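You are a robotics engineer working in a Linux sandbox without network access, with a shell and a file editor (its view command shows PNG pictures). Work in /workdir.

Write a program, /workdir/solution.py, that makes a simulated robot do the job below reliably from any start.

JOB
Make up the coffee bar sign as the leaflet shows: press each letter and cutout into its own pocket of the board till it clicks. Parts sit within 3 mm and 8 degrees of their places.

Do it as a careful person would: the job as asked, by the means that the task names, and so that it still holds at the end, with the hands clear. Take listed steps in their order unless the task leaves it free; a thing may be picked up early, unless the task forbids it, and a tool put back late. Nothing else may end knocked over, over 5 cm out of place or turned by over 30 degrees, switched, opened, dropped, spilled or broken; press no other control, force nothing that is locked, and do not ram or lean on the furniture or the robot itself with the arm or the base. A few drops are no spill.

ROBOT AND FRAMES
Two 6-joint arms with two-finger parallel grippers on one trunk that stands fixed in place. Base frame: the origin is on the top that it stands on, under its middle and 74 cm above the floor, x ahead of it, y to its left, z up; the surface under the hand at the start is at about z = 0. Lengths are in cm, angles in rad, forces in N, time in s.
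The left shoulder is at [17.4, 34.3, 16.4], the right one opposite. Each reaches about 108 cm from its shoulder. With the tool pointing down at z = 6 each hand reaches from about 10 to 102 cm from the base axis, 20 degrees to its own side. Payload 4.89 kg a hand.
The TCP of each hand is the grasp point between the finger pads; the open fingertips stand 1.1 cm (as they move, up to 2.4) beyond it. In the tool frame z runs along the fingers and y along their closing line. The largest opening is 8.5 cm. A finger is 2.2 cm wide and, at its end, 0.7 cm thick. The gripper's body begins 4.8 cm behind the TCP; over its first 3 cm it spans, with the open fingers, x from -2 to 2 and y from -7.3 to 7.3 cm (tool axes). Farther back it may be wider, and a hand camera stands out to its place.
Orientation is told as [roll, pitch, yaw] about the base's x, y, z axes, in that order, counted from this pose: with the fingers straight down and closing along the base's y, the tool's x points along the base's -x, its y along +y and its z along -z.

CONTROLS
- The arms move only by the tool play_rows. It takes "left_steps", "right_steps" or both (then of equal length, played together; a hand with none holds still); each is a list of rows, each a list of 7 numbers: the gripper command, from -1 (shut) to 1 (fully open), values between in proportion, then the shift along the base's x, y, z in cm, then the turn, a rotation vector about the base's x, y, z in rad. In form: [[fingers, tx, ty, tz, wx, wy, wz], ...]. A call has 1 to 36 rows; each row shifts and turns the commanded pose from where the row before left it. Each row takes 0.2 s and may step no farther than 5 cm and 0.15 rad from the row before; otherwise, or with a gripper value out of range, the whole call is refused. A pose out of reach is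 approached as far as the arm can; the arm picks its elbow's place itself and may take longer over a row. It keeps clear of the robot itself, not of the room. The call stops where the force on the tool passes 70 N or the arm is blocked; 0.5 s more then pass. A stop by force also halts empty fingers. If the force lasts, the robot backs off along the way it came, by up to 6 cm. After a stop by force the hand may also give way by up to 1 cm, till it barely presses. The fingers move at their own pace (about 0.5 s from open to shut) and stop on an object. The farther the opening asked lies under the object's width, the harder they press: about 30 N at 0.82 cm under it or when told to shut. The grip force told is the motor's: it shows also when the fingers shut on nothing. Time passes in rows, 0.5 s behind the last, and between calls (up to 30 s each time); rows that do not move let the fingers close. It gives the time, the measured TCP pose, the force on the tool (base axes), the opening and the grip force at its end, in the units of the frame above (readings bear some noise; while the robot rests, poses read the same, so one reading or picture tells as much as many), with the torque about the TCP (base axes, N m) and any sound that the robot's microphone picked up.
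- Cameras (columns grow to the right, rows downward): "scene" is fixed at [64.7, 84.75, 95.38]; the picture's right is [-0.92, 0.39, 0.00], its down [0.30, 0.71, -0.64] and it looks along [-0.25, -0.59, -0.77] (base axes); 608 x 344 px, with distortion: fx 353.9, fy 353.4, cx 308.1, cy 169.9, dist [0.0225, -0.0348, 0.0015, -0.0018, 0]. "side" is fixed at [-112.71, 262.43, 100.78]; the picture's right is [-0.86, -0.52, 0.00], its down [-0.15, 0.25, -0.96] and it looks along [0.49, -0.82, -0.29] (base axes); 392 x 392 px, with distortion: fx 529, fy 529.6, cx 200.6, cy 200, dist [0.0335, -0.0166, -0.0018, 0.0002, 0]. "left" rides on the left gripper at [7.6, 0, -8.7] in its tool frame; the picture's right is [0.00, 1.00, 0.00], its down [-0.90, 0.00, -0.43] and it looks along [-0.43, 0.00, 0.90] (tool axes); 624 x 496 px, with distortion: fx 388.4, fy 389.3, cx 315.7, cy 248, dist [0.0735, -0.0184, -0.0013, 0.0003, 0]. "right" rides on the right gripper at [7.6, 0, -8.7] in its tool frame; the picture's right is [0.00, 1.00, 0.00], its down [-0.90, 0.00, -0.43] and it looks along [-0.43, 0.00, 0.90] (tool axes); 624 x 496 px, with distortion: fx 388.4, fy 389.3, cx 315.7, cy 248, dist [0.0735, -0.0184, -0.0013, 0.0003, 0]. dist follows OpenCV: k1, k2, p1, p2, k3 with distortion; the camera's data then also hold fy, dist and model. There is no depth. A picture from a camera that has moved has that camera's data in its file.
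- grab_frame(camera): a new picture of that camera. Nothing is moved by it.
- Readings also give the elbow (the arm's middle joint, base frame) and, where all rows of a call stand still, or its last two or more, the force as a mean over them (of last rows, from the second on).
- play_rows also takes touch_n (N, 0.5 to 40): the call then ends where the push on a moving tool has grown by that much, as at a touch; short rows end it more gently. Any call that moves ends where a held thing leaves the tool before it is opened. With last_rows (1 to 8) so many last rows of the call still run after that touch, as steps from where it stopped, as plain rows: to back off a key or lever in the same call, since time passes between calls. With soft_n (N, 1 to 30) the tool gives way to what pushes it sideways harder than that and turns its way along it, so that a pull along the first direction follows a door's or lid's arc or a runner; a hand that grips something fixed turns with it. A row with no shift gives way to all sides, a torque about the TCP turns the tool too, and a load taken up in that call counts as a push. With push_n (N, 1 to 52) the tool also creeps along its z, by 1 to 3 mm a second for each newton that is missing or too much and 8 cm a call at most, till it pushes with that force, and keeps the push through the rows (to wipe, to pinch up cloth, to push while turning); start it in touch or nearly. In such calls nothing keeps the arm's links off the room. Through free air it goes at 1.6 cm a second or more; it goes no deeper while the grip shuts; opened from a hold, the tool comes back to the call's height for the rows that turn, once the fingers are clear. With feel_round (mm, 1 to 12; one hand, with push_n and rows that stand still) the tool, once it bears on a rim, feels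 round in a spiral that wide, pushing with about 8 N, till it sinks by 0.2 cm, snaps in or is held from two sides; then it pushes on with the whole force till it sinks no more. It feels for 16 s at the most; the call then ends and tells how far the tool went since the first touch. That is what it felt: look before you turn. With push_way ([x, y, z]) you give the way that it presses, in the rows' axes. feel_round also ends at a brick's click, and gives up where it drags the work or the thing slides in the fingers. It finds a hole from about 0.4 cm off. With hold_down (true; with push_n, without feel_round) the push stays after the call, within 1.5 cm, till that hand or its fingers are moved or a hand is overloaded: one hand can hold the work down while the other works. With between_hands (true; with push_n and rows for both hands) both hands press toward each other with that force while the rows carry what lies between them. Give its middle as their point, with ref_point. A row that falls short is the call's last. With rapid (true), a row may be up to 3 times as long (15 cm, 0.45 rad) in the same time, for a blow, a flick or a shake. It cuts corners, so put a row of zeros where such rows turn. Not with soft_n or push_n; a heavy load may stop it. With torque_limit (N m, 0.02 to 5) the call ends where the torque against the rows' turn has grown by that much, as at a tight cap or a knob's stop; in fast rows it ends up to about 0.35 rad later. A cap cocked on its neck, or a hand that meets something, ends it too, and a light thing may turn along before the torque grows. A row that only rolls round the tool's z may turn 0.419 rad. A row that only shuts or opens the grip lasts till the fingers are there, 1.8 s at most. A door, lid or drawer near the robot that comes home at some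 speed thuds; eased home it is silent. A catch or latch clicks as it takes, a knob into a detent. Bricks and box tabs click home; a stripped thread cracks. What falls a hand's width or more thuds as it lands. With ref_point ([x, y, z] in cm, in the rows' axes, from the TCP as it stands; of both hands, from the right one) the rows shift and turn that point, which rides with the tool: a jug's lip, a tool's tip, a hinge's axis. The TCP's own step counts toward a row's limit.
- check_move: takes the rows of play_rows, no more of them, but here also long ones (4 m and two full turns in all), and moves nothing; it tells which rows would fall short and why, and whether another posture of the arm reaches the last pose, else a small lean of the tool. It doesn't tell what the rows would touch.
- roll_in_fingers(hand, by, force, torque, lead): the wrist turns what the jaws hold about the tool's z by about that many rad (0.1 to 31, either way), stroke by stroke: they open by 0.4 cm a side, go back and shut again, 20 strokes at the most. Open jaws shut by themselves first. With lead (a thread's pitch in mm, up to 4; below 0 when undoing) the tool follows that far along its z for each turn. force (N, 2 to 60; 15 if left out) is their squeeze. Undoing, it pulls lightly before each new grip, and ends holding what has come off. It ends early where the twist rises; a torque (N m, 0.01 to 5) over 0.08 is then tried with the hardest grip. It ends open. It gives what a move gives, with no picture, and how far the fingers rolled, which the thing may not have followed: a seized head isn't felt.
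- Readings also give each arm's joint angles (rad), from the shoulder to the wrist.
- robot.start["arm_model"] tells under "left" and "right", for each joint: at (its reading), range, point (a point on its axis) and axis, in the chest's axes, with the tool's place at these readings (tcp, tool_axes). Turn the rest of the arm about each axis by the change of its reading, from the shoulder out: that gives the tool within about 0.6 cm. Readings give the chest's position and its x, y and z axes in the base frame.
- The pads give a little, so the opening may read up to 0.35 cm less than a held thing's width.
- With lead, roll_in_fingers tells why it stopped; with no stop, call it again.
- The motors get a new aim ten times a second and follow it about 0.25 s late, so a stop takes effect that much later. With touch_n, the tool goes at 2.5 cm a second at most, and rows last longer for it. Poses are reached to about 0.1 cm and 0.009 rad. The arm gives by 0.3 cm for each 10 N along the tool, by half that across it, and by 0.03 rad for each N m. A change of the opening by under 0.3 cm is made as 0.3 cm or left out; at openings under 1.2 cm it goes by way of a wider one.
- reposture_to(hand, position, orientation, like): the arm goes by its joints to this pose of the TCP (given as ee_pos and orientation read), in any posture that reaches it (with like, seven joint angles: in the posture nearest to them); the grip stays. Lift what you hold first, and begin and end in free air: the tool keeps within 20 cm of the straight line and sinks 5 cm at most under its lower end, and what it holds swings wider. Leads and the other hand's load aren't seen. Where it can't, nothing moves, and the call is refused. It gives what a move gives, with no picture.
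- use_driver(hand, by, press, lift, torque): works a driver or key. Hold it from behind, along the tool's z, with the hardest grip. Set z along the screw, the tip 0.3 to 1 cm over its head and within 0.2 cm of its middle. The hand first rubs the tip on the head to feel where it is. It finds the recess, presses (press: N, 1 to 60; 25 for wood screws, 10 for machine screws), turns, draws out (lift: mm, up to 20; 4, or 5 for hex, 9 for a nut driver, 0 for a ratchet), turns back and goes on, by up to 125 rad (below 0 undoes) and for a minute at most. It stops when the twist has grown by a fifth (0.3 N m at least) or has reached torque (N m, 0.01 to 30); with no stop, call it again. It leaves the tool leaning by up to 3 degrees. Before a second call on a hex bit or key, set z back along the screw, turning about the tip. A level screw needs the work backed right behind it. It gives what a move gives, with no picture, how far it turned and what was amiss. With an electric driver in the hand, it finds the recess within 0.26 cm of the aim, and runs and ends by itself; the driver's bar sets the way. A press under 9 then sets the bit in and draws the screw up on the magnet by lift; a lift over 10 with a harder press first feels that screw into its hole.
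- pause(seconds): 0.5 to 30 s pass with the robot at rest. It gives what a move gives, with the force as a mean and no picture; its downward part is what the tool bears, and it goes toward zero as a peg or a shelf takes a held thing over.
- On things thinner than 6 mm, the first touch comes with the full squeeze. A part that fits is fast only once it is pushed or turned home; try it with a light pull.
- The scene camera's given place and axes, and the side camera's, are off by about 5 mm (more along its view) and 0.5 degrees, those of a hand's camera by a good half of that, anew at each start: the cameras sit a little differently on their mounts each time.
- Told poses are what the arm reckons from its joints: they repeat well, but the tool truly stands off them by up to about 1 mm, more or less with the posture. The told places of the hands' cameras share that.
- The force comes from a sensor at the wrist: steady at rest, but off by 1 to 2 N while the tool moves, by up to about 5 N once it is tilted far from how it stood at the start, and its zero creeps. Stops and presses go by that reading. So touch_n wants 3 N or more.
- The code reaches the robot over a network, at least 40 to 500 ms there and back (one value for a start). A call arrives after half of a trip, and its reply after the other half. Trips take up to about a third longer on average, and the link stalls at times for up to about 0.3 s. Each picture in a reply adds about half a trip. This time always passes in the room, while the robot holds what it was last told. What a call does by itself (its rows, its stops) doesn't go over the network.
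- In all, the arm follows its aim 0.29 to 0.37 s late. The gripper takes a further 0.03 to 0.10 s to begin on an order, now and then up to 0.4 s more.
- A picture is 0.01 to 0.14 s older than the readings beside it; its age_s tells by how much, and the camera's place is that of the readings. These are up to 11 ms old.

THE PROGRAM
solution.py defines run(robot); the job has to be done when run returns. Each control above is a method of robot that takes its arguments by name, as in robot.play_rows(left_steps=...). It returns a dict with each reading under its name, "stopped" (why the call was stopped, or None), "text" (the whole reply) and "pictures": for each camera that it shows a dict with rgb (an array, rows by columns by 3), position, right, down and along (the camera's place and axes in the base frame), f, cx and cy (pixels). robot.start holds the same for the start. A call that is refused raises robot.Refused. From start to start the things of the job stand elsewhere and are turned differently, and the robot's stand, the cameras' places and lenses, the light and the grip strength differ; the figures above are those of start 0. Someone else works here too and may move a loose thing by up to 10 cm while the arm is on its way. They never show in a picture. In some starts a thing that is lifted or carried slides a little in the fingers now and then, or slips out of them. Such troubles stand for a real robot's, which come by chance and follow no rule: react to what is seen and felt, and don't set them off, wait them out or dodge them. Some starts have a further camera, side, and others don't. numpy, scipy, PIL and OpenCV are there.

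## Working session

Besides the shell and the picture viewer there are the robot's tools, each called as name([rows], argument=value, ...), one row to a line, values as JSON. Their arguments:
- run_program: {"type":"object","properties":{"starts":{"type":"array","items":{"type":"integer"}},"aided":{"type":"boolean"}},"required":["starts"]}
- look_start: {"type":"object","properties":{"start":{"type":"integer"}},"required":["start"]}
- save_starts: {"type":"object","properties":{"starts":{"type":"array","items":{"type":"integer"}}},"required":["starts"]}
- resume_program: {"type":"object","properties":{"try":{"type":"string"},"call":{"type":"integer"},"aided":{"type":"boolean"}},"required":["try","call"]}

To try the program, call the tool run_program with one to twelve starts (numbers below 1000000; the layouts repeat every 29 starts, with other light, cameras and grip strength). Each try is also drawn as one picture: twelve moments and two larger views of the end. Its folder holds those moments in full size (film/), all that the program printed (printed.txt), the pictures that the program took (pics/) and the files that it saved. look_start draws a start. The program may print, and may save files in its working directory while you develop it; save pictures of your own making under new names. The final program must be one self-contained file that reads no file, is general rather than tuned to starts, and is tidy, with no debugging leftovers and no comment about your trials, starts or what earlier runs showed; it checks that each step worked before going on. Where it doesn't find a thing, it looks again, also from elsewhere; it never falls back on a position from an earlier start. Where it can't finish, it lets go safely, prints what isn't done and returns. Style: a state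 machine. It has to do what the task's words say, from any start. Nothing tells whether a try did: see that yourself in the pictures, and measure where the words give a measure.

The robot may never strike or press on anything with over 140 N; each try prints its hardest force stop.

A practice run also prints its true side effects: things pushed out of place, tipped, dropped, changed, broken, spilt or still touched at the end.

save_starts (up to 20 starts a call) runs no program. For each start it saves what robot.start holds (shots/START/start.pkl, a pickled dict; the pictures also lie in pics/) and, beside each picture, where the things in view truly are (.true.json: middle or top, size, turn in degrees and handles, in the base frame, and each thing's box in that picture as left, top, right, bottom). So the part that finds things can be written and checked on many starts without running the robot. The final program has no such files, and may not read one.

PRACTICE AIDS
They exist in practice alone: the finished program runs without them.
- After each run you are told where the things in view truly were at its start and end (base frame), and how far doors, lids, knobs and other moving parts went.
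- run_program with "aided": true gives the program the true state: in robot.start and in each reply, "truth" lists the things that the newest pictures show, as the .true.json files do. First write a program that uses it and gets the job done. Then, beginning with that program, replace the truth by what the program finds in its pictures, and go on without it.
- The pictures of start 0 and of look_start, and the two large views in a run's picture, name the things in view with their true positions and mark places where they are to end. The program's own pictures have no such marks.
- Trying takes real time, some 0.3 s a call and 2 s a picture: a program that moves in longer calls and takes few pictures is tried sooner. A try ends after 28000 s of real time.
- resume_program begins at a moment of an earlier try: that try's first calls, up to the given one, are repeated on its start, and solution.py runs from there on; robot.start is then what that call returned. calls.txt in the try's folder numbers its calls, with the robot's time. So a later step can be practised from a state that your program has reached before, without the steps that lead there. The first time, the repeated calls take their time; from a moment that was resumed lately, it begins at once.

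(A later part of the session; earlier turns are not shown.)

```bash
cd /workdir && ls && wc -l src/* && cat src/p0_head.py src/p1_shapes.py
```

```text
ba.pkl
ba.py
build.py
dv.py
fake.py
geo.py
lay.py
lib.py
mont.py
pics
runs
shapes0.py
shots
solution.py
src
start0
t1.py
t2.py
t_kin.py
t_see.py
truths.py
v
xlib.py
   27 src/dev_survey.py
   67 src/p0_head.py
  207 src/p1_shapes.py
  126 src/p2_arm.py
  143 src/p3_room.py
   77 src/p4_view.py
  268 src/p5_see.py
   95 src/p6_hands.py
   64 src/p7_scout.py
 1074 total
"""Makes up the coffee bar sign: every letter and cutout is pressed into its pocket.

Lengths are in cm, angles in rad, forces in N. A pose is a 4 x 4 matrix in the base frame.
"""
import itertools

import cv2
import numpy as np
from scipy.optimize import least_squares
from scipy.spatial import ConvexHull
from scipy.spatial.transform import Rotation


# ---------------------------------------------------------------- poses

def pose_of(position=(0, 0, 0), rotvec=(0, 0, 0)):
    pose = np.eye(4)
    pose[:3, :3] = Rotation.from_rotvec(rotvec).as_matrix()
    pose[:3, 3] = position
    return pose


def flat_pose(x, y, z, yaw=0.0):
    return pose_of((x, y, z), (0, 0, yaw))


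def inverse(pose):
    out = np.eye(4)
    out[:3, :3] = pose[:3, :3].T
    out[:3, 3] = -pose[:3, :3].T @ pose[:3, 3]
    return out


def moved(pose, points):
    return np.asarray(points, float) @ pose[:3, :3].T + pose[:3, 3]


def shifted(pose, shift):
    out = np.array(pose)
    out[..., :3, 3] += shift
    return out


def step_between(start, goal):
    """Shift and rotation vector, in the base's axes, that lead from one pose to another."""
    turn = Rotation.from_matrix(goal[:3, :3] @ start[:3, :3].T).as_rotvec()
    return np.r_[goal[:3, 3] - start[:3, 3], turn]


def stepped(pose, step):
    out = shifted(pose, step[:3])
    out[:3, :3] = Rotation.from_rotvec(step[3:]).as_matrix() @ pose[:3, :3]
    return out


def gap(a, b):
    """Distance and angle between two poses."""
    step = step_between(a, b)
    return np.linalg.norm(step[:3]), np.linalg.norm(step[3:])


def yaw_of(pose):
    return np.arctan2(pose[1, 0], pose[0, 0])


def unit(v):
    return v / np.maximum(np.linalg.norm(v, axis=-1, keepdims=True), 1e-9)


# ---------------------------------------------------------------- the kit

THICK = 1.9                     # of every letter and cutout
BOARD_SIZE = (31.0, 23.0, 1.8)
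POCKET_DEPTH = 0.5
POCKET_PLAY = 0.08
HALF_TURNS = {axis: pose_of(rotvec=np.pi * np.eye(3)[i]) for i, axis in enumerate("xyz")}


def bounding_planes(corners):
    """Planes (normal, offset) round a convex body; the largest gives a lower bound of a distance."""
    cube = np.array([d for d in itertools.product((-1, 0, 1), repeat=3) if any(d)], float)
    normals = np.vstack([ConvexHull(corners).equations[:, :3], unit(cube)])
    normals = unit(np.unique(normals.round(4), axis=0))
    return np.c_[normals, -(corners @ normals.T).max(0)]


def lifted(ring, z):
    return np.c_[ring, np.full(len(ring), z)]


def outward(ring):
    """The outward normal of each side of a counter-clockwise ring."""
    along = unit(np.roll(ring, -1, 0) - ring)
    return np.c_[along[:, 1], -along[:, 0]]


def grown(ring, by):
    after = outward(ring)
    before = np.roll(after, 1, 0)
    return ring + by * (before + after) / (1 + (before * after).sum(1))[:, None]


def along_ring(ring, spacing, trim=0.1):
    """Points spread over a ring's sides, each with its side's number."""
    points, sides = [], []
    for i, (a, b) in enumerate(zip(ring, np.roll(ring, -1, 0))):
        length = np.linalg.norm(b - a)
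        count = max(1, round((length - 2 * trim) / spacing))
        share = (trim + (np.arange(count) + 0.5) / count * (length - 2 * trim)) / length
        points.append(a + share[:, None] * (b - a))
        sides += [i] * count
    return np.vstack(points), np.array(sides)


class Prism:
    """A flat body: an outline with holes, `thick` high, its origin in the middle."""

    CELL = 0.04

    def __init__(self, rings, thick):
        self.rings = [np.array(ring, float) for ring in rings]
        self.half = thick / 2
        self.corners = np.vstack([lifted(self.rings[0], z) for z in (self.half, -self.half)])
        self.radius = np.linalg.norm(self.corners, axis=1).max()
        self.planes = bounding_planes(self.corners)
        size = int(2 * self.radius / self.CELL) + 2
        self.face = np.zeros((size, size), np.uint8)
        cv2.fillPoly(self.face, [np.int32((ring + self.radius) / self.CELL) for ring in self.rings], 1)

    def contains(self, points):
        cell = np.clip((points[..., :2] + self.radius) / self.CELL, 0, len(self.face) - 1).astype(int)
        return (self.face[cell[..., 1], cell[..., 0]] > 0) & (np.abs(points[..., 2]) < self.half)


class Kind(Prism):
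    """A sort of part. A grip is (closing direction in degrees, x, y, width); the first one
    leaves the fingers room between the neighbours on the board."""

    def __init__(self, name, colour, rings, grips, same_turned=""):
        super().__init__(rings, THICK)
        self.name, self.colour = name, colour
        self.symmetries = [np.eye(4)] + [HALF_TURNS[axis] for axis in same_turned]
        self.grips = [(np.array([np.cos(np.radians(a)), np.sin(np.radians(a)), 0]), np.array([x, y, 0.0]), w)
                      for a, x, y, w in grips] + [(np.array([0, 0, 1.0]), np.zeros(3), THICK)]
        self.rests = self._resting_poses()
        self.edges = self._edge_samples()

    def _resting_poses(self):
        """The ways in which it can lie on z = 0, face up first."""
        rows, cols = np.nonzero(self.face)
        weight = np.array([cols.mean(), rows.mean()]) * self.CELL - self.radius
        hull = self.rings[0][ConvexHull(self.rings[0]).vertices]
        downs = [np.array([0, 0, -1.0]), np.array([0, 0, 1.0])]
        for a, b, normal in zip(hull, np.roll(hull, -1, 0), outward(hull)):
            along = unit(b - a)
            if min((weight - a) @ along, (b - weight) @ along) > 0.1 * (a - weight) @ normal:
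                downs.append(np.r_[normal, 0])
        rests = []
        for down in downs:
            if any(-rest[2, :3] @ turn[:3, :3] @ down > 0.999 for rest in rests for turn in self.symmetries):
                continue
            axis = np.cross(down, (0, 0, -1)) if down[2] == 0 else np.array([1.0, 0, 0])
            rests.append(pose_of((0, 0, (self.corners @ down).max()), axis * np.arccos(-down[2])))
        return rests

    def _edge_samples(self):
        """Rows of (point, direction, normal of one face, normal of the other) along the sharp edges."""
        rows = []
        for ring in self.rings:
            normal = lifted(outward(ring), 0)
            points, sides = along_ring(ring, 0.22)
            for up in (np.array([0, 0, 1.0]), np.array([0, 0, -1.0])):
                rows += [(p, np.cross(up, normal[i]), up, normal[i])
                         for p, i in zip(lifted(points, up[2] * self.half), sides)]
            for corner, before, after in zip(ring, np.roll(normal, 1, 0), normal):
                if np.cross(before, after)[2] > 0:
                    rows += [(np.r_[corner, z], (0, 0, 1), before, after) for z in np.linspace(-0.75, 0.75, 7)]
        return np.array(rows, float)

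    def face_up(self, pose):
        """The same place, told so that the show face is as far up as the part's symmetry allows."""
        return max((pose @ turn for turn in self.symmetries), key=lambda p: round(p[2, 2], 3))

    def gap(self, a, b):
        return min((gap(a, b @ turn) for turn in self.symmetries), key=lambda g: g[1])


def ellipse(a, b, degrees, corners=16):
    t = np.arange(corners) * 2 * np.pi / corners
    return moved(flat_pose(0, 0, 0, np.radians(degrees)), np.c_[a * np.cos(t), b * np.sin(t), 0 * t])[:, :2]


KINDS = {kind.name: kind for kind in [
    Kind("C", "cream", [[(-1.8, -1.5), (-.9, -2.4), (1.8, -2.4), (1.8, -1.42), (-.5, -1.42), (-.82, -1.1),
                         (-.82, 1.1), (-.5, 1.42), (1.8, 1.42), (1.8, 2.4), (-.9, 2.4), (-1.8, 1.5)]],
         [(90, 0.1, 0, 4.8), (0, 0, 1.3, 3.6)], "x"),
    Kind("O", "cream", [[(-1.8, -1.5), (-.9, -2.4), (.9, -2.4), (1.8, -1.5), (1.8, 1.5), (.9, 2.4), (-.9, 2.4),
                         (-1.8, 1.5)],
                        [(-.82, -1.1), (-.82, 1.1), (-.5, 1.42), (.5, 1.42), (.82, 1.1), (.82, -1.1), (.5, -1.42),
                         (-.5, -1.42)]],
         [(90, 0, 0, 4.8), (0, 0, 0, 3.6)], "zxy"),
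    Kind("F", "cream", [[(-1.8, -2.4), (-.82, -2.4), (-.82, -.48), (1.2, -.48), (1.2, .48), (-.82, .48),
                         (-.82, 1.42), (1.8, 1.42), (1.8, 2.4), (-1.8, 2.4)]],
         [(90, -0.9, 0, 4.8), (0, 0, 1.4, 3.6)]),
    Kind("E", "cream", [[(-1.8, -2.4), (1.8, -2.4), (1.8, -1.42), (-.82, -1.42), (-.82, -.48), (1.2, -.48),
                         (1.2, .48), (-.82, .48), (-.82, 1.42), (1.8, 1.42), (1.8, 2.4), (-1.8, 2.4)]],
         [(90, -0.2, 0, 4.8), (0, 0, 1.4, 3.6)], "x"),
    Kind("B", "yellow", [[(-1.8, -2.4), (1, -2.4), (1.8, -1.6), (1.8, -.55), (1.3, .05), (1.7, .6), (1.7, 1.7),
                          (1, 2.4), (-1.8, 2.4)],
                         [(-.82, -1.44), (-.82, -.48), (.75, -.48), (.75, -1.44)],
                         [(-.82, .48), (-.82, 1.44), (.75, 1.44), (.75, .48)]],
         [(90, -0.2, 0, 4.8), (0, 0, -0.7, 3.6)]),
    Kind("A", "yellow", [[(-1.8, -2.4), (-.82, -2.4), (-.82, -1), (.82, -1), (.82, -2.4), (1.8, -2.4), (1.8, 1.4),
                          (.8, 2.4), (-.8, 2.4), (-1.8, 1.4)],
                         [(-.82, 0), (-.82, 1.05), (-.42, 1.44), (.42, 1.44), (.82, 1.05), (.82, 0)]],
         [(90, 0, 0, 4.8), (0, 0, 0, 3.6)], "y"),
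    Kind("R", "yellow", [[(-1.8, -2.4), (-.82, -2.4), (-.82, -.5), (-.08, -.5), (.72, -2.4), (1.76, -2.4),
                          (.98, -.42), (1.8, .3), (1.8, 1.6), (1, 2.4), (-1.8, 2.4)],
                         [(-.82, .48), (-.82, 1.44), (.85, 1.44), (.85, .48)]],
         [(90, -0.7, 0, 4.8), (0, 0, 0.6, 3.6)]),
    Kind("cup", "red", [[(-2.9, 1.9), (-2.75, -.4), (-2.25, -1.4), (-1.5, -1.9), (.3, -1.9), (.95, -1.45),
                         (1.25, -.8), (2.3, -.7), (2.9, -.1), (2.9, .85), (2.4, 1.4), (1.66, 1.4), (1.68, 1.9)],
                        [(1.55, -.15), (1.55, .8), (2.1, .8), (2.35, .55), (2.35, .15), (2.1, -.15)]],
         [(90, -0.5, 0, 3.8), (0, 0.03, 0.3, 5.75)]),
    Kind("saucer", "red", [[(-2.8, .6), (-2.55, -.05), (-1.8, -.6), (1.8, -.6), (2.55, -.05), (2.8, .6)]],
         [(0, 0, 0.4, 5.6), (90, 0, 0, 1.2)], "y"),
    Kind("steam", "blue", [[(-.78, -.72), (-.17, -1.8), (.55, -1.38), (.18, -.7), (.78, .72), (.17, 1.8),
                            (-.55, 1.38), (-.18, .7)]],
         [(87, 0, 0, 3.6), (-8, 0, 0, 1.4)], "z"),
    Kind("bean", "brown", [ellipse(1.8, 1.25, 30)], [(120, 0, 0, 2.5), (30, 0, 0, 3.6)], "z"),
]}

# The pockets (kind, x, y on the board) in the order of the leaflet's steps.
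POCKETS = [(KINDS[name], x, y) for name, x, y in [
    ("C", -11.5, 7.2), ("O", -6.9, 7.2), ("F", -2.3, 7.2),
    ("F", 2.3, 7.2), ("E", 6.9, 7.2), ("E", 11.5, 7.2),
    ("B", -11.5, -0.4), ("A", -6.9, -0.4), ("R", -2.3, -0.4),
    ("cup", 8.81, -5.8), ("saucer", 8.2, -9.1),
    ("steam", 5.5, 0), ("steam", 8.2, 0), ("steam", 10.9, 0),
    ("bean", -10, -7.3), ("bean", -4, -7.3)]]
POCKET_RIMS = [grown(kind.rings[0], POCKET_PLAY) + (x, y) for kind, x, y in POCKETS]
BOARD = Prism([np.array([(-1, -1), (1, -1), (1, 1), (-1, 1)]) * BOARD_SIZE[:2] / 2], BOARD_SIZE[2])


def seat_pose(board, pocket):
    """Where a part lies once it has clicked into that pocket."""
    _, x, y = POCKETS[pocket]
    return board @ pose_of((x, y, BOARD.half - POCKET_DEPTH + THICK / 2))


class Solid:
    """A convex obstacle."""

    def __init__(self, corners):
        self.corners = np.array(corners, float)
        self.radius = np.linalg.norm(self.corners, axis=1).max()
        self.planes = bounding_planes(self.corners)


# The leaflet leans on a prop. Its origin is the middle of the foot edge; x points away from the reader.
LEAFLET_WIDTH, LEAFLET_LENGTH, LEAFLET_LEAN = 42.6, 30.4, np.radians(30)
LEAFLET = Solid([(x, y, z) for y in (-LEAFLET_WIDTH / 2, LEAFLET_WIDTH / 2) for x, z in
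                 [(0, 0), (LEAFLET_LENGTH * np.sin(LEAFLET_LEAN), LEAFLET_LENGTH * np.cos(LEAFLET_LEAN)), (19.5, 0)]])
# Its nine pictures as (brightness, corners in cm from the middle of the foot edge); the paper is 1.
LEAFLET_PICTURES = [(0.3 if shift < 0 else 0.6, np.array([(-4.05, 19.8), (3, 18.55), (4.1, 23.2), (-2.9, 24.7)]) + (shift, 0))
                    for shift in (-13.35, 0, 13.35)] + [
    (0.6, [(-17.8, 11.1), (-10.2, 9.8), (-9.1, 14.8), (-16.7, 16)]), (0.6, [(-6.6, 11.1), (2.6, 9.6), (4.3, 16.2), (-6.6, 16.2)]),
    (0.6, [(6.9, 9.5), (16.1, 9.5), (17.6, 15.7), (6.9, 16.2)]), (0.6, [(-16.9, 2.3), (-6.7, 0.8), (-6.7, 7.4), (-15.7, 7.3)]),
    (0.3, [(-5.3, 2.7), (4, 1.1), (5.5, 7.1), (-3.9, 8.7)]), (0.3, [(8.9, 1.1), (18.1, 1.1), (18.1, 7.9), (8.9, 7.9)])]

# The robot's mast between the arms: foot, plate and pole.
MAST = [Solid(np.vstack([lifted(ellipse(r, r, 0), z) for r, z in ((5.3, 0), (5.3, 4.4), (4.5, 8.6))])),
        Solid(list(itertools.product((-11, 7.5), (-2.8, 2.8), (8.5, 10.7)))),
        Solid([(x - 0.19 * h, y, 10 + h) for x in (-3.5, 2) for y in (-2, 2) for h in (0, 90)])]
```

```bash
cd /workdir && cat src/p2_arm.py src/p3_room.py src/p4_view.py
```

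```text
# ---------------------------------------------------------------- the arms

UPPER_ARM, FOREARM, WRIST_LINK, WRIST_TO_TCP = 42.5, 39.2, 10.0, 24.2
SHOULDER_HEIGHT, TOOL_OFFSET = 16.4, 13.4
FULL_OPENING = 8.5
CAMERA_IN_TOOL = pose_of((7.6, 0, -8.7), (0, -0.445, 0)) @ flat_pose(0, 0, 0, np.pi / 2)
UP = np.array([0, 0, 1.0])


def fingertip(opening):
    """How far the fingertips stand beyond the TCP."""
    return np.sqrt(5.67 ** 2 - (opening / 2 - 0.55) ** 2) - 3.2


def gripper_balls(opening):
    """The fingers' ends and the rest of the hand as rows of (x, y, z, radius) in the tool frame."""
    tip, y = fingertip(opening), opening / 2
    pads = [(x, y + 0.38, tip - z, 0.38) for x in (-0.72, 0, 0.72) for z in (0.42, 1.0)]
    backs = [(x, y + 0.75, tip - z, 0.75) for x in (-0.45, 0.45) for z in (1.3, 2.2, 3.2)]
    knuckles = [(0, y + 1.4, tip - 5, 1.9), (0, 3.6 + y * 0.35, tip - 7, 2.3), (0, 4.2 + y * 0.25, -7.5, 2.4)]
    body = [(0, 0, -7.5, 3.9), (0, 0, -11.5, 4.4), (0, 0, -16, 4.6), (-4.2, 0, -10.2, 3.0), (4.8, 0, -11.5, 2.0),
            (8, -1, -10, 2.6), (8, 1, -10, 2.6)]
    fingers, knuckles = np.array(pads + backs), np.array(knuckles)
    mirror = (1, -1, 1, 1)
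    return np.vstack([fingers, fingers * mirror]), np.vstack([knuckles, knuckles * mirror, body])


class Arm:
    """One arm. A posture is (heading, reach, height, pitch, lean, roll): the turn of the first joint, the
    TCP's place in the arm's upright plane, and the tool's three angles. Methods take arrays of them."""

    # radii of the balls that link_centres() places: foot, shoulder, upper arm, elbow, forearm, wrist
    LINK_RADII = np.array([7.7, 6.5, 6.8] + [6.9] * 2 + [5.4] * 6 + [6.9, 6.5, 6.2] + [4.5] * 7 + [5.0] * 6)
    MOVING, ROOT, FORE, WRIST = slice(3, 27), slice(0, 11), slice(14, 22), slice(23, 27)

    def __init__(self, name, model):
        self.name = name
        self.base = np.r_[model["point"][0][:2], 0.0]
        self.side = np.sign(self.base[1])
        limits = np.delete(np.array(model["range"]), 2, 0)
        self.low, self.high = limits[:, 0] + 0.06, limits[:, 1] - 0.06
        self.low[2] = 0.35
        self.parked = np.array([0, 38.0, 52.0, 0.2, 0, 0])

    def _axes(self, heading):
        cos, sin, zero = np.cos(heading), np.sin(heading), np.zeros_like(heading)
        return np.stack([cos, sin, zero], -1), self.side * np.stack([sin, -cos, zero], -1)

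    def _frame(self, posture):
        heading, _, _, pitch, lean, _ = np.moveaxis(posture, -1, 0)
        ahead, inward = self._axes(heading)
        pitch, lean = pitch[..., None], lean[..., None]
        link = np.cos(pitch) * ahead - np.sin(pitch) * UP
        tool = -np.cos(lean) * (np.sin(pitch) * ahead + np.cos(pitch) * UP) - np.sin(lean) * inward
        return ahead, inward, link, tool

    def pose(self, posture):
        ahead, inward, link, tool = self._frame(posture)
        roll = -self.side * posture[..., 5:]
        x = -np.cos(roll) * link + np.sin(roll) * np.cross(link, tool)
        tcp = (self.base + posture[..., 1:2] * ahead + posture[..., 2:3] * UP
               + (TOOL_OFFSET - WRIST_TO_TCP * np.sin(posture[..., 4:5])) * inward)
        pose = np.zeros(posture.shape[:-1] + (4, 4))
        pose[..., :3, :], pose[..., 3, 3] = np.stack([x, np.cross(tool, x), tool, tcp], -1), 1
        return pose

    def posture(self, pose):
        x, tool, tcp = pose[..., :3, 0], pose[..., :3, 2], pose[..., :3, 3] - self.base
        wrist = tcp - WRIST_TO_TCP * tool
        offset = np.arcsin(TOOL_OFFSET / np.maximum(np.hypot(wrist[..., 0], wrist[..., 1]), TOOL_OFFSET))
        heading = np.arctan2(wrist[..., 1], wrist[..., 0]) + self.side * offset
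        ahead, inward = self._axes(heading)
        pitch = np.arctan2(-(tool * ahead).sum(-1), -tool[..., 2])
        lean = -np.arcsin(np.clip((tool * inward).sum(-1), -1, 1))
        link = np.cos(pitch)[..., None] * ahead - np.sin(pitch)[..., None] * UP
        roll = -self.side * np.arctan2((x * np.cross(link, tool)).sum(-1), -(x * link).sum(-1))
        return np.stack([heading, (tcp * ahead).sum(-1), tcp[..., 2], pitch, lean, roll], -1)

    def joints(self, posture):
        heading, reach, height, pitch, lean, roll = np.moveaxis(posture, -1, 0)
        back = WRIST_TO_TCP * np.cos(lean)
        u = reach + back * np.sin(pitch) - WRIST_LINK * np.cos(pitch)
        v = height + back * np.cos(pitch) + WRIST_LINK * np.sin(pitch) - SHOULDER_HEIGHT
        bend = (u * u + v * v - UPPER_ARM ** 2 - FOREARM ** 2) / (2 * UPPER_ARM * FOREARM)
        elbow = np.arccos(np.clip(bend, -1, 1))
        shoulder = np.arctan2(u, v) - np.arctan2(FOREARM * np.sin(elbow), UPPER_ARM + FOREARM * np.cos(elbow))
        return np.stack([-self.side * heading, shoulder, elbow, shoulder + elbow - pitch, lean + np.pi / 2, roll], -1)

    def in_reach(self, posture):
        joints = self.joints(posture)
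        wrist_ahead = posture[..., 1] + WRIST_TO_TCP * np.cos(posture[..., 4]) * np.sin(posture[..., 3])
        return (((joints > self.low) & (joints < self.high)).all(-1) & (wrist_ahead > 10)
                & (np.abs(posture[..., 4]) < 1.15))

    def link_centres(self, posture):
        ahead, inward, link, tool = self._frame(posture)
        joints = self.joints(posture)
        upper, fore = (np.sin(a)[..., None] * ahead + np.cos(a)[..., None] * UP
                       for a in (joints[..., 1], joints[..., 1] + joints[..., 2]))
        foot = self.base + 0 * ahead
        shoulder = foot + SHOULDER_HEIGHT * UP
        elbow = shoulder + UPPER_ARM * upper
        wrist = elbow + FOREARM * fore
        middle = wrist + TOOL_OFFSET * inward
        last = middle + WRIST_LINK * link
        return np.stack([foot + UP, foot + 9 * UP, shoulder] + [shoulder + d * inward for d in (7.5, 14.5)]
                        + [shoulder + 13.8 * inward + d * upper for d in np.linspace(8, 35, 6)]
                        + [elbow + d * inward for d in (14.5, 7.5, 1)]
                        + [elbow + 0.7 * inward + d * fore for d in np.linspace(7, 34, 7)]
                        + [wrist, wrist + 6 * inward, middle - 2 * link, middle + 4 * link, last - 2 * tool,
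                           last + 3.5 * tool], -2)

    def balls(self, posture, opening=FULL_OPENING):
        """The whole arm at one posture."""
        hand = np.vstack(gripper_balls(opening))
        return np.vstack([np.c_[self.link_centres(posture), self.LINK_RADII],
                          np.c_[moved(self.pose(posture), hand[:, :3]), hand[:, 3]]])


def ball_gaps(centres, radii, other_centres, other_radii):
    """For each posture, the least gap between two sets of balls."""
    squares = ((centres ** 2).sum(-1)[..., None] + (other_centres ** 2).sum(-1)[..., None, :]
               - 2 * centres @ np.swapaxes(other_centres, -1, -2))
    return (np.sqrt(np.maximum(squares, 0)) - radii[:, None] - other_radii).min((-1, -2))


# ---------------------------------------------------------------- what stands where

ROW_SHIFT, ROW_TURN = 4.6, 0.14
BACK_WALL = 76.0
MARGIN = 0.7                    # kept from walls, the leaflet and the robot itself


class Part:
    def __init__(self, kind, pose, quality=1.0):
        self.kind, self.pose, self.quality = kind, pose, quality

    def heights(self):
        z = moved(self.pose, self.kind.corners)[:, 2]
        return z.min(), z.max()


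def solid_gaps(body, pose, centres, radii):
    """For each set of balls, the least gap to a convex body."""
    gaps = np.linalg.norm(centres - pose[:3, 3], axis=-1) - body.radius - radii
    near = gaps < 3
    local = moved(inverse(pose), centres[near])
    gaps[near] = ((local @ body.planes[:, :3].T + body.planes[:, 3]).max(-1)
                  - np.broadcast_to(radii, near.shape)[near])
    return gaps.min(-1)


class Room:
    """What is known of the surroundings, and which postures and ways are free."""

    def __init__(self, arms):
        self.arms = arms
        self.board = None
        self.leaflet = None
        self.loose = []
        self.filled = set()
        self.right_wall = -57.0

    def other(self, arm):
        return next(a for a in self.arms if a is not arm)

    def seated(self):
        return [Part(POCKETS[i][0], seat_pose(self.board, i)) for i in sorted(self.filled)]

    def over_board(self, points, border=0.0):
        if self.board is None:
            return np.zeros(points.shape[:-1], bool)
        local = moved(inverse(self.board), points)
        return (np.abs(local[..., :2]) < np.array(BOARD_SIZE[:2]) / 2 + border).all(-1)

    def over_table(self, points):
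        middle = 0 if self.board is None else self.board[1, 3]
        return (np.abs(points[..., 0] - 34) < 40) & (np.abs(points[..., 1] - middle) < 68)

    def low_things(self, but=None):
        things = [(part.kind, part.pose) for part in self.loose if part is not but]
        if self.board is not None:
            things += [(BOARD, self.board)] + [(part.kind, part.pose) for part in self.seated()]
        return things

    def tall_things(self):
        return [(solid, np.eye(4)) for solid in MAST] + ([] if self.leaflet is None else [(LEAFLET, self.leaflet)])

    def travel_height(self):
        """Above this, nothing that lies on the table is met."""
        if self.leaflet is None:
            return 0.0
        return 0.9 + max([BOARD_SIZE[2] - POCKET_DEPTH + THICK] + [part.heights()[1] for part in self.loose])

    def clearance(self, arm, postures, opening, travelling=False, load=None, but=None, other=None):
        """For each posture the room to spare, below zero where it is blocked or out of reach.

        `load` holds the corners of a held part in the tool frame, `other` the other arm's posture."""
        spare = np.full(len(postures), -10.0)
        reached = arm.in_reach(postures)
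        if not reached.any():
            return spare
        fingers, hand = gripper_balls(opening)
        carried = np.zeros((0, 4)) if load is None else np.c_[load, np.zeros(len(load))]
        balls = np.vstack([hand, fingers, carried])
        poses, links = arm.pose(postures[reached]), arm.link_centres(postures[reached])
        tool = balls[:, :3] @ np.swapaxes(poses[:, :3, :3], 1, 2) + poses[:, None, :3, 3]
        centres = np.concatenate([links[:, arm.MOVING], tool], 1)
        radii = np.r_[arm.LINK_RADII[arm.MOVING], balls[:, 3]]
        second = self.other(arm)
        second = second.balls(second.parked if other is None else other)
        gaps = [(BACK_WALL - centres[..., 0] - radii).min(1), (centres[..., 1] - radii - self.right_wall).min(1),
                ball_gaps(centres, radii, second[:, :3], second[:, 3]),
                ball_gaps(tool, balls[:, 3], links[:, arm.ROOT], arm.LINK_RADII[arm.ROOT]),
                ball_gaps(tool, balls[:, 3], links[:, arm.FORE], arm.LINK_RADII[arm.FORE]),
                ball_gaps(links[:, arm.WRIST], arm.LINK_RADII[arm.WRIST], links[:, arm.ROOT],
                          arm.LINK_RADII[arm.ROOT])]
        gaps += [solid_gaps(body, pose, centres, radii) for body, pose in self.tall_things()]
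        gaps = [np.min(gaps, 0) - MARGIN]
        if travelling:
            gaps.append((centres[..., 2] - radii).min(1) - self.travel_height())
        else:
            radii = radii + np.where(radii > 1, 0.4, 0.08)
            gaps.append((centres[..., 2] - radii).min(1))
            gaps += [solid_gaps(body, pose, centres, radii) for body, pose in self.low_things(but)]
        spare[reached] = np.min(gaps, 0)
        return spare

    def route(self, arm, start, goal, opening, load=None, other=None):
        """Postures that lead freely from start to goal when passed straight, or None."""
        def spare(postures):
            return self.clearance(arm, postures, opening, True, load, other=other)

        ends = np.minimum(spare(np.array([start, goal])) - 0.05, 0)
        if ends[1] < -0.5:
            return None

        def free(way):
            for i, (a, b) in enumerate(zip(way, way[1:])):
                share = np.linspace(0, 1, 3 + int(3 * row_count(a, b)))
                allowed = np.minimum((i == 0) * ends[0] * (1 - share ** 2), (i == len(way) - 2) * ends[1] * share)
                if (spare(a + share[:, None] * (b - a)) < allowed).any():
                    return False
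            return True

        if free([start, goal]):
            return [start, goal]
        random = np.random.default_rng(0)
        spread = np.array([0.3, 10, 10, 0.25, 0.25, 0.5])
        rise = np.array([0, 0, 1.0, 0, 0, 0])
        ways = [[start + a * rise, goal + b * rise] for a in (3, 10, 20, 32) for b in (3, 10, 20, 32)]
        for size in np.linspace(0.2, 2.0, 500):
            shares = np.sort(random.random(1 + (random.random() < 0.6)) * 1.4 - 0.2).clip(0, 1)
            ways.append([start + s * (goal - start) + size * (random.normal(size=6) * spread + 6 * rise)
                         for s in shares])
        usable = iter(spare(np.array([via for way in ways for via in way])) > 0.3)
        ways = [[start, *way, goal] for way in ways if all([next(usable) for _ in way])]
        ways.sort(key=lambda way: sum(row_count(a, b) + 2 for a, b in zip(way, way[1:])))
        return next((way for way in ways if free(way)), None)


def row_count(a, b):
    """About how many rows the straight way between two postures takes."""
    d = b - a
    sweep = d[..., 0] * np.hypot((a[..., 1] + b[..., 1]) / 2, TOOL_OFFSET)
    shift = np.sqrt(sweep ** 2 + d[..., 1] ** 2 + d[..., 2] ** 2) + WRIST_TO_TCP * np.abs(d[..., 4])
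    return np.maximum(shift / ROW_SHIFT, np.linalg.norm(d[..., [0, 3, 4, 5]], axis=-1) / ROW_TURN)


# ---------------------------------------------------------------- pictures

class View:
    """One picture of a hand camera. `mount` corrects the camera's told place; `hidden` marks the
    pixels in which the robot or the leaflet stands in front of the table."""

    def __init__(self, picture, mount, balls, solids):
        self.rgb = picture["rgb"]
        self.height, self.width = self.rgb.shape[:2]
        self.told = pose_of(picture["position"])
        self.told[:3, :3] = Rotation.from_matrix(np.c_[picture["right"], picture["down"], picture["along"]]).as_matrix()
        self.camera = self.told @ mount
        self.eye = self.camera[:3, 3]
        self.focal = np.array([picture["f"], picture.get("fy", picture["f"])])
        self.centre = np.array([picture["cx"], picture["cy"]])
        self.dist = np.array(picture.get("dist", np.zeros(5)), float)
        self.hidden = np.zeros((self.height, self.width), np.uint8)
        for ball in balls:
            self._hide(ball[:3] + 1.08 * ball[3] * BALL_POINTS)
        for body, pose in solids:
            self.hide(body, pose)
        self.tones = None

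    def balance(self, white):
        """Sets `tones`: per pixel the logs of red over green and blue over green, and of the brightness."""
        red, green, blue = cv2.split(np.log(cv2.GaussianBlur(self.rgb / np.float32(white), (0, 0), 0.8) + 10))
        self.tones = cv2.merge([red - green, blue - green, (red + green + blue) / 3])

    def hide(self, body, pose):
        corners = moved(pose, body.corners)
        share = np.linspace(0, 1, 30)[:, None, None, None]
        self._hide((share * corners[:, None] + (1 - share) * corners).reshape(-1, 3))

    def _hide(self, points):
        local = (points - self.eye) @ self.camera[:3, :3]
        points = points[local[:, 2] > 0.6 * np.hypot(local[:, 0], local[:, 1])]
        if len(points) > 2:
            cv2.fillConvexPoly(self.hidden, cv2.convexHull(np.int32(self.project(points))), 1)

    def project(self, points):
        local = (points - self.eye) @ self.camera[:3, :3]
        flat = local[..., :2] / np.maximum(local[..., 2:], 1e-3)
        flat /= np.maximum(np.linalg.norm(flat, axis=-1, keepdims=True) / 1.7, 1)
        x, y = flat[..., 0], flat[..., 1]
        k1, k2, p1, p2, k3 = self.dist
        r = x * x + y * y
        bounded = np.minimum(r, 1.3)
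        radial = 1 + bounded * (k1 + bounded * (k2 + bounded * k3))
        return np.stack([x * radial + 2 * p1 * x * y + p2 * (r + 2 * x * x),
                         y * radial + p1 * (r + 2 * y * y) + 2 * p2 * x * y], -1) * self.focal + self.centre

    def on_level(self, pixels, z):
        """Where the rays through these pixels meet a level plane."""
        matrix = np.vstack([np.c_[np.diag(self.focal), self.centre], (0, 0, 1)])
        flat = cv2.undistortPoints(np.reshape(pixels, (-1, 1, 2)).astype(float), matrix, self.dist)[:, 0]
        rays = np.c_[flat, np.ones(len(flat))] @ self.camera[:3, :3].T
        return self.eye + rays * ((z - self.eye[2]) / np.minimum(rays[:, 2], -1e-3))[:, None]

    def sample(self, image, pixels):
        pixels = pixels.astype(np.float32)
        return cv2.remap(image, pixels[..., 0], pixels[..., 1], cv2.INTER_LINEAR, borderMode=cv2.BORDER_REPLICATE)

    def flattened(self, image, middle, cells, cell):
        """A level patch of the room round a point, with x along its columns, and which of it is in sight."""
        x, y = np.meshgrid(*[(np.arange(n) - (n - 1) / 2) * cell for n in cells])
        pixels = self.project(middle + np.stack([x, y, 0 * x], -1))
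        return self.sample(image, pixels), self.shows(pixels)

    def shows(self, pixels, border=2):
        u, v = np.moveaxis(np.rint(pixels).astype(int), -1, 0)
        inside = (u >= border) & (u < self.width - border) & (v >= border) & (v < self.height - border)
        return inside & (self.hidden[v.clip(0, self.height - 1), u.clip(0, self.width - 1)] == 0)


BALL_POINTS = unit(np.array([d for d in itertools.product((-2, -1, 0, 1, 2), repeat=3) if max(np.abs(d)) == 2]))
```

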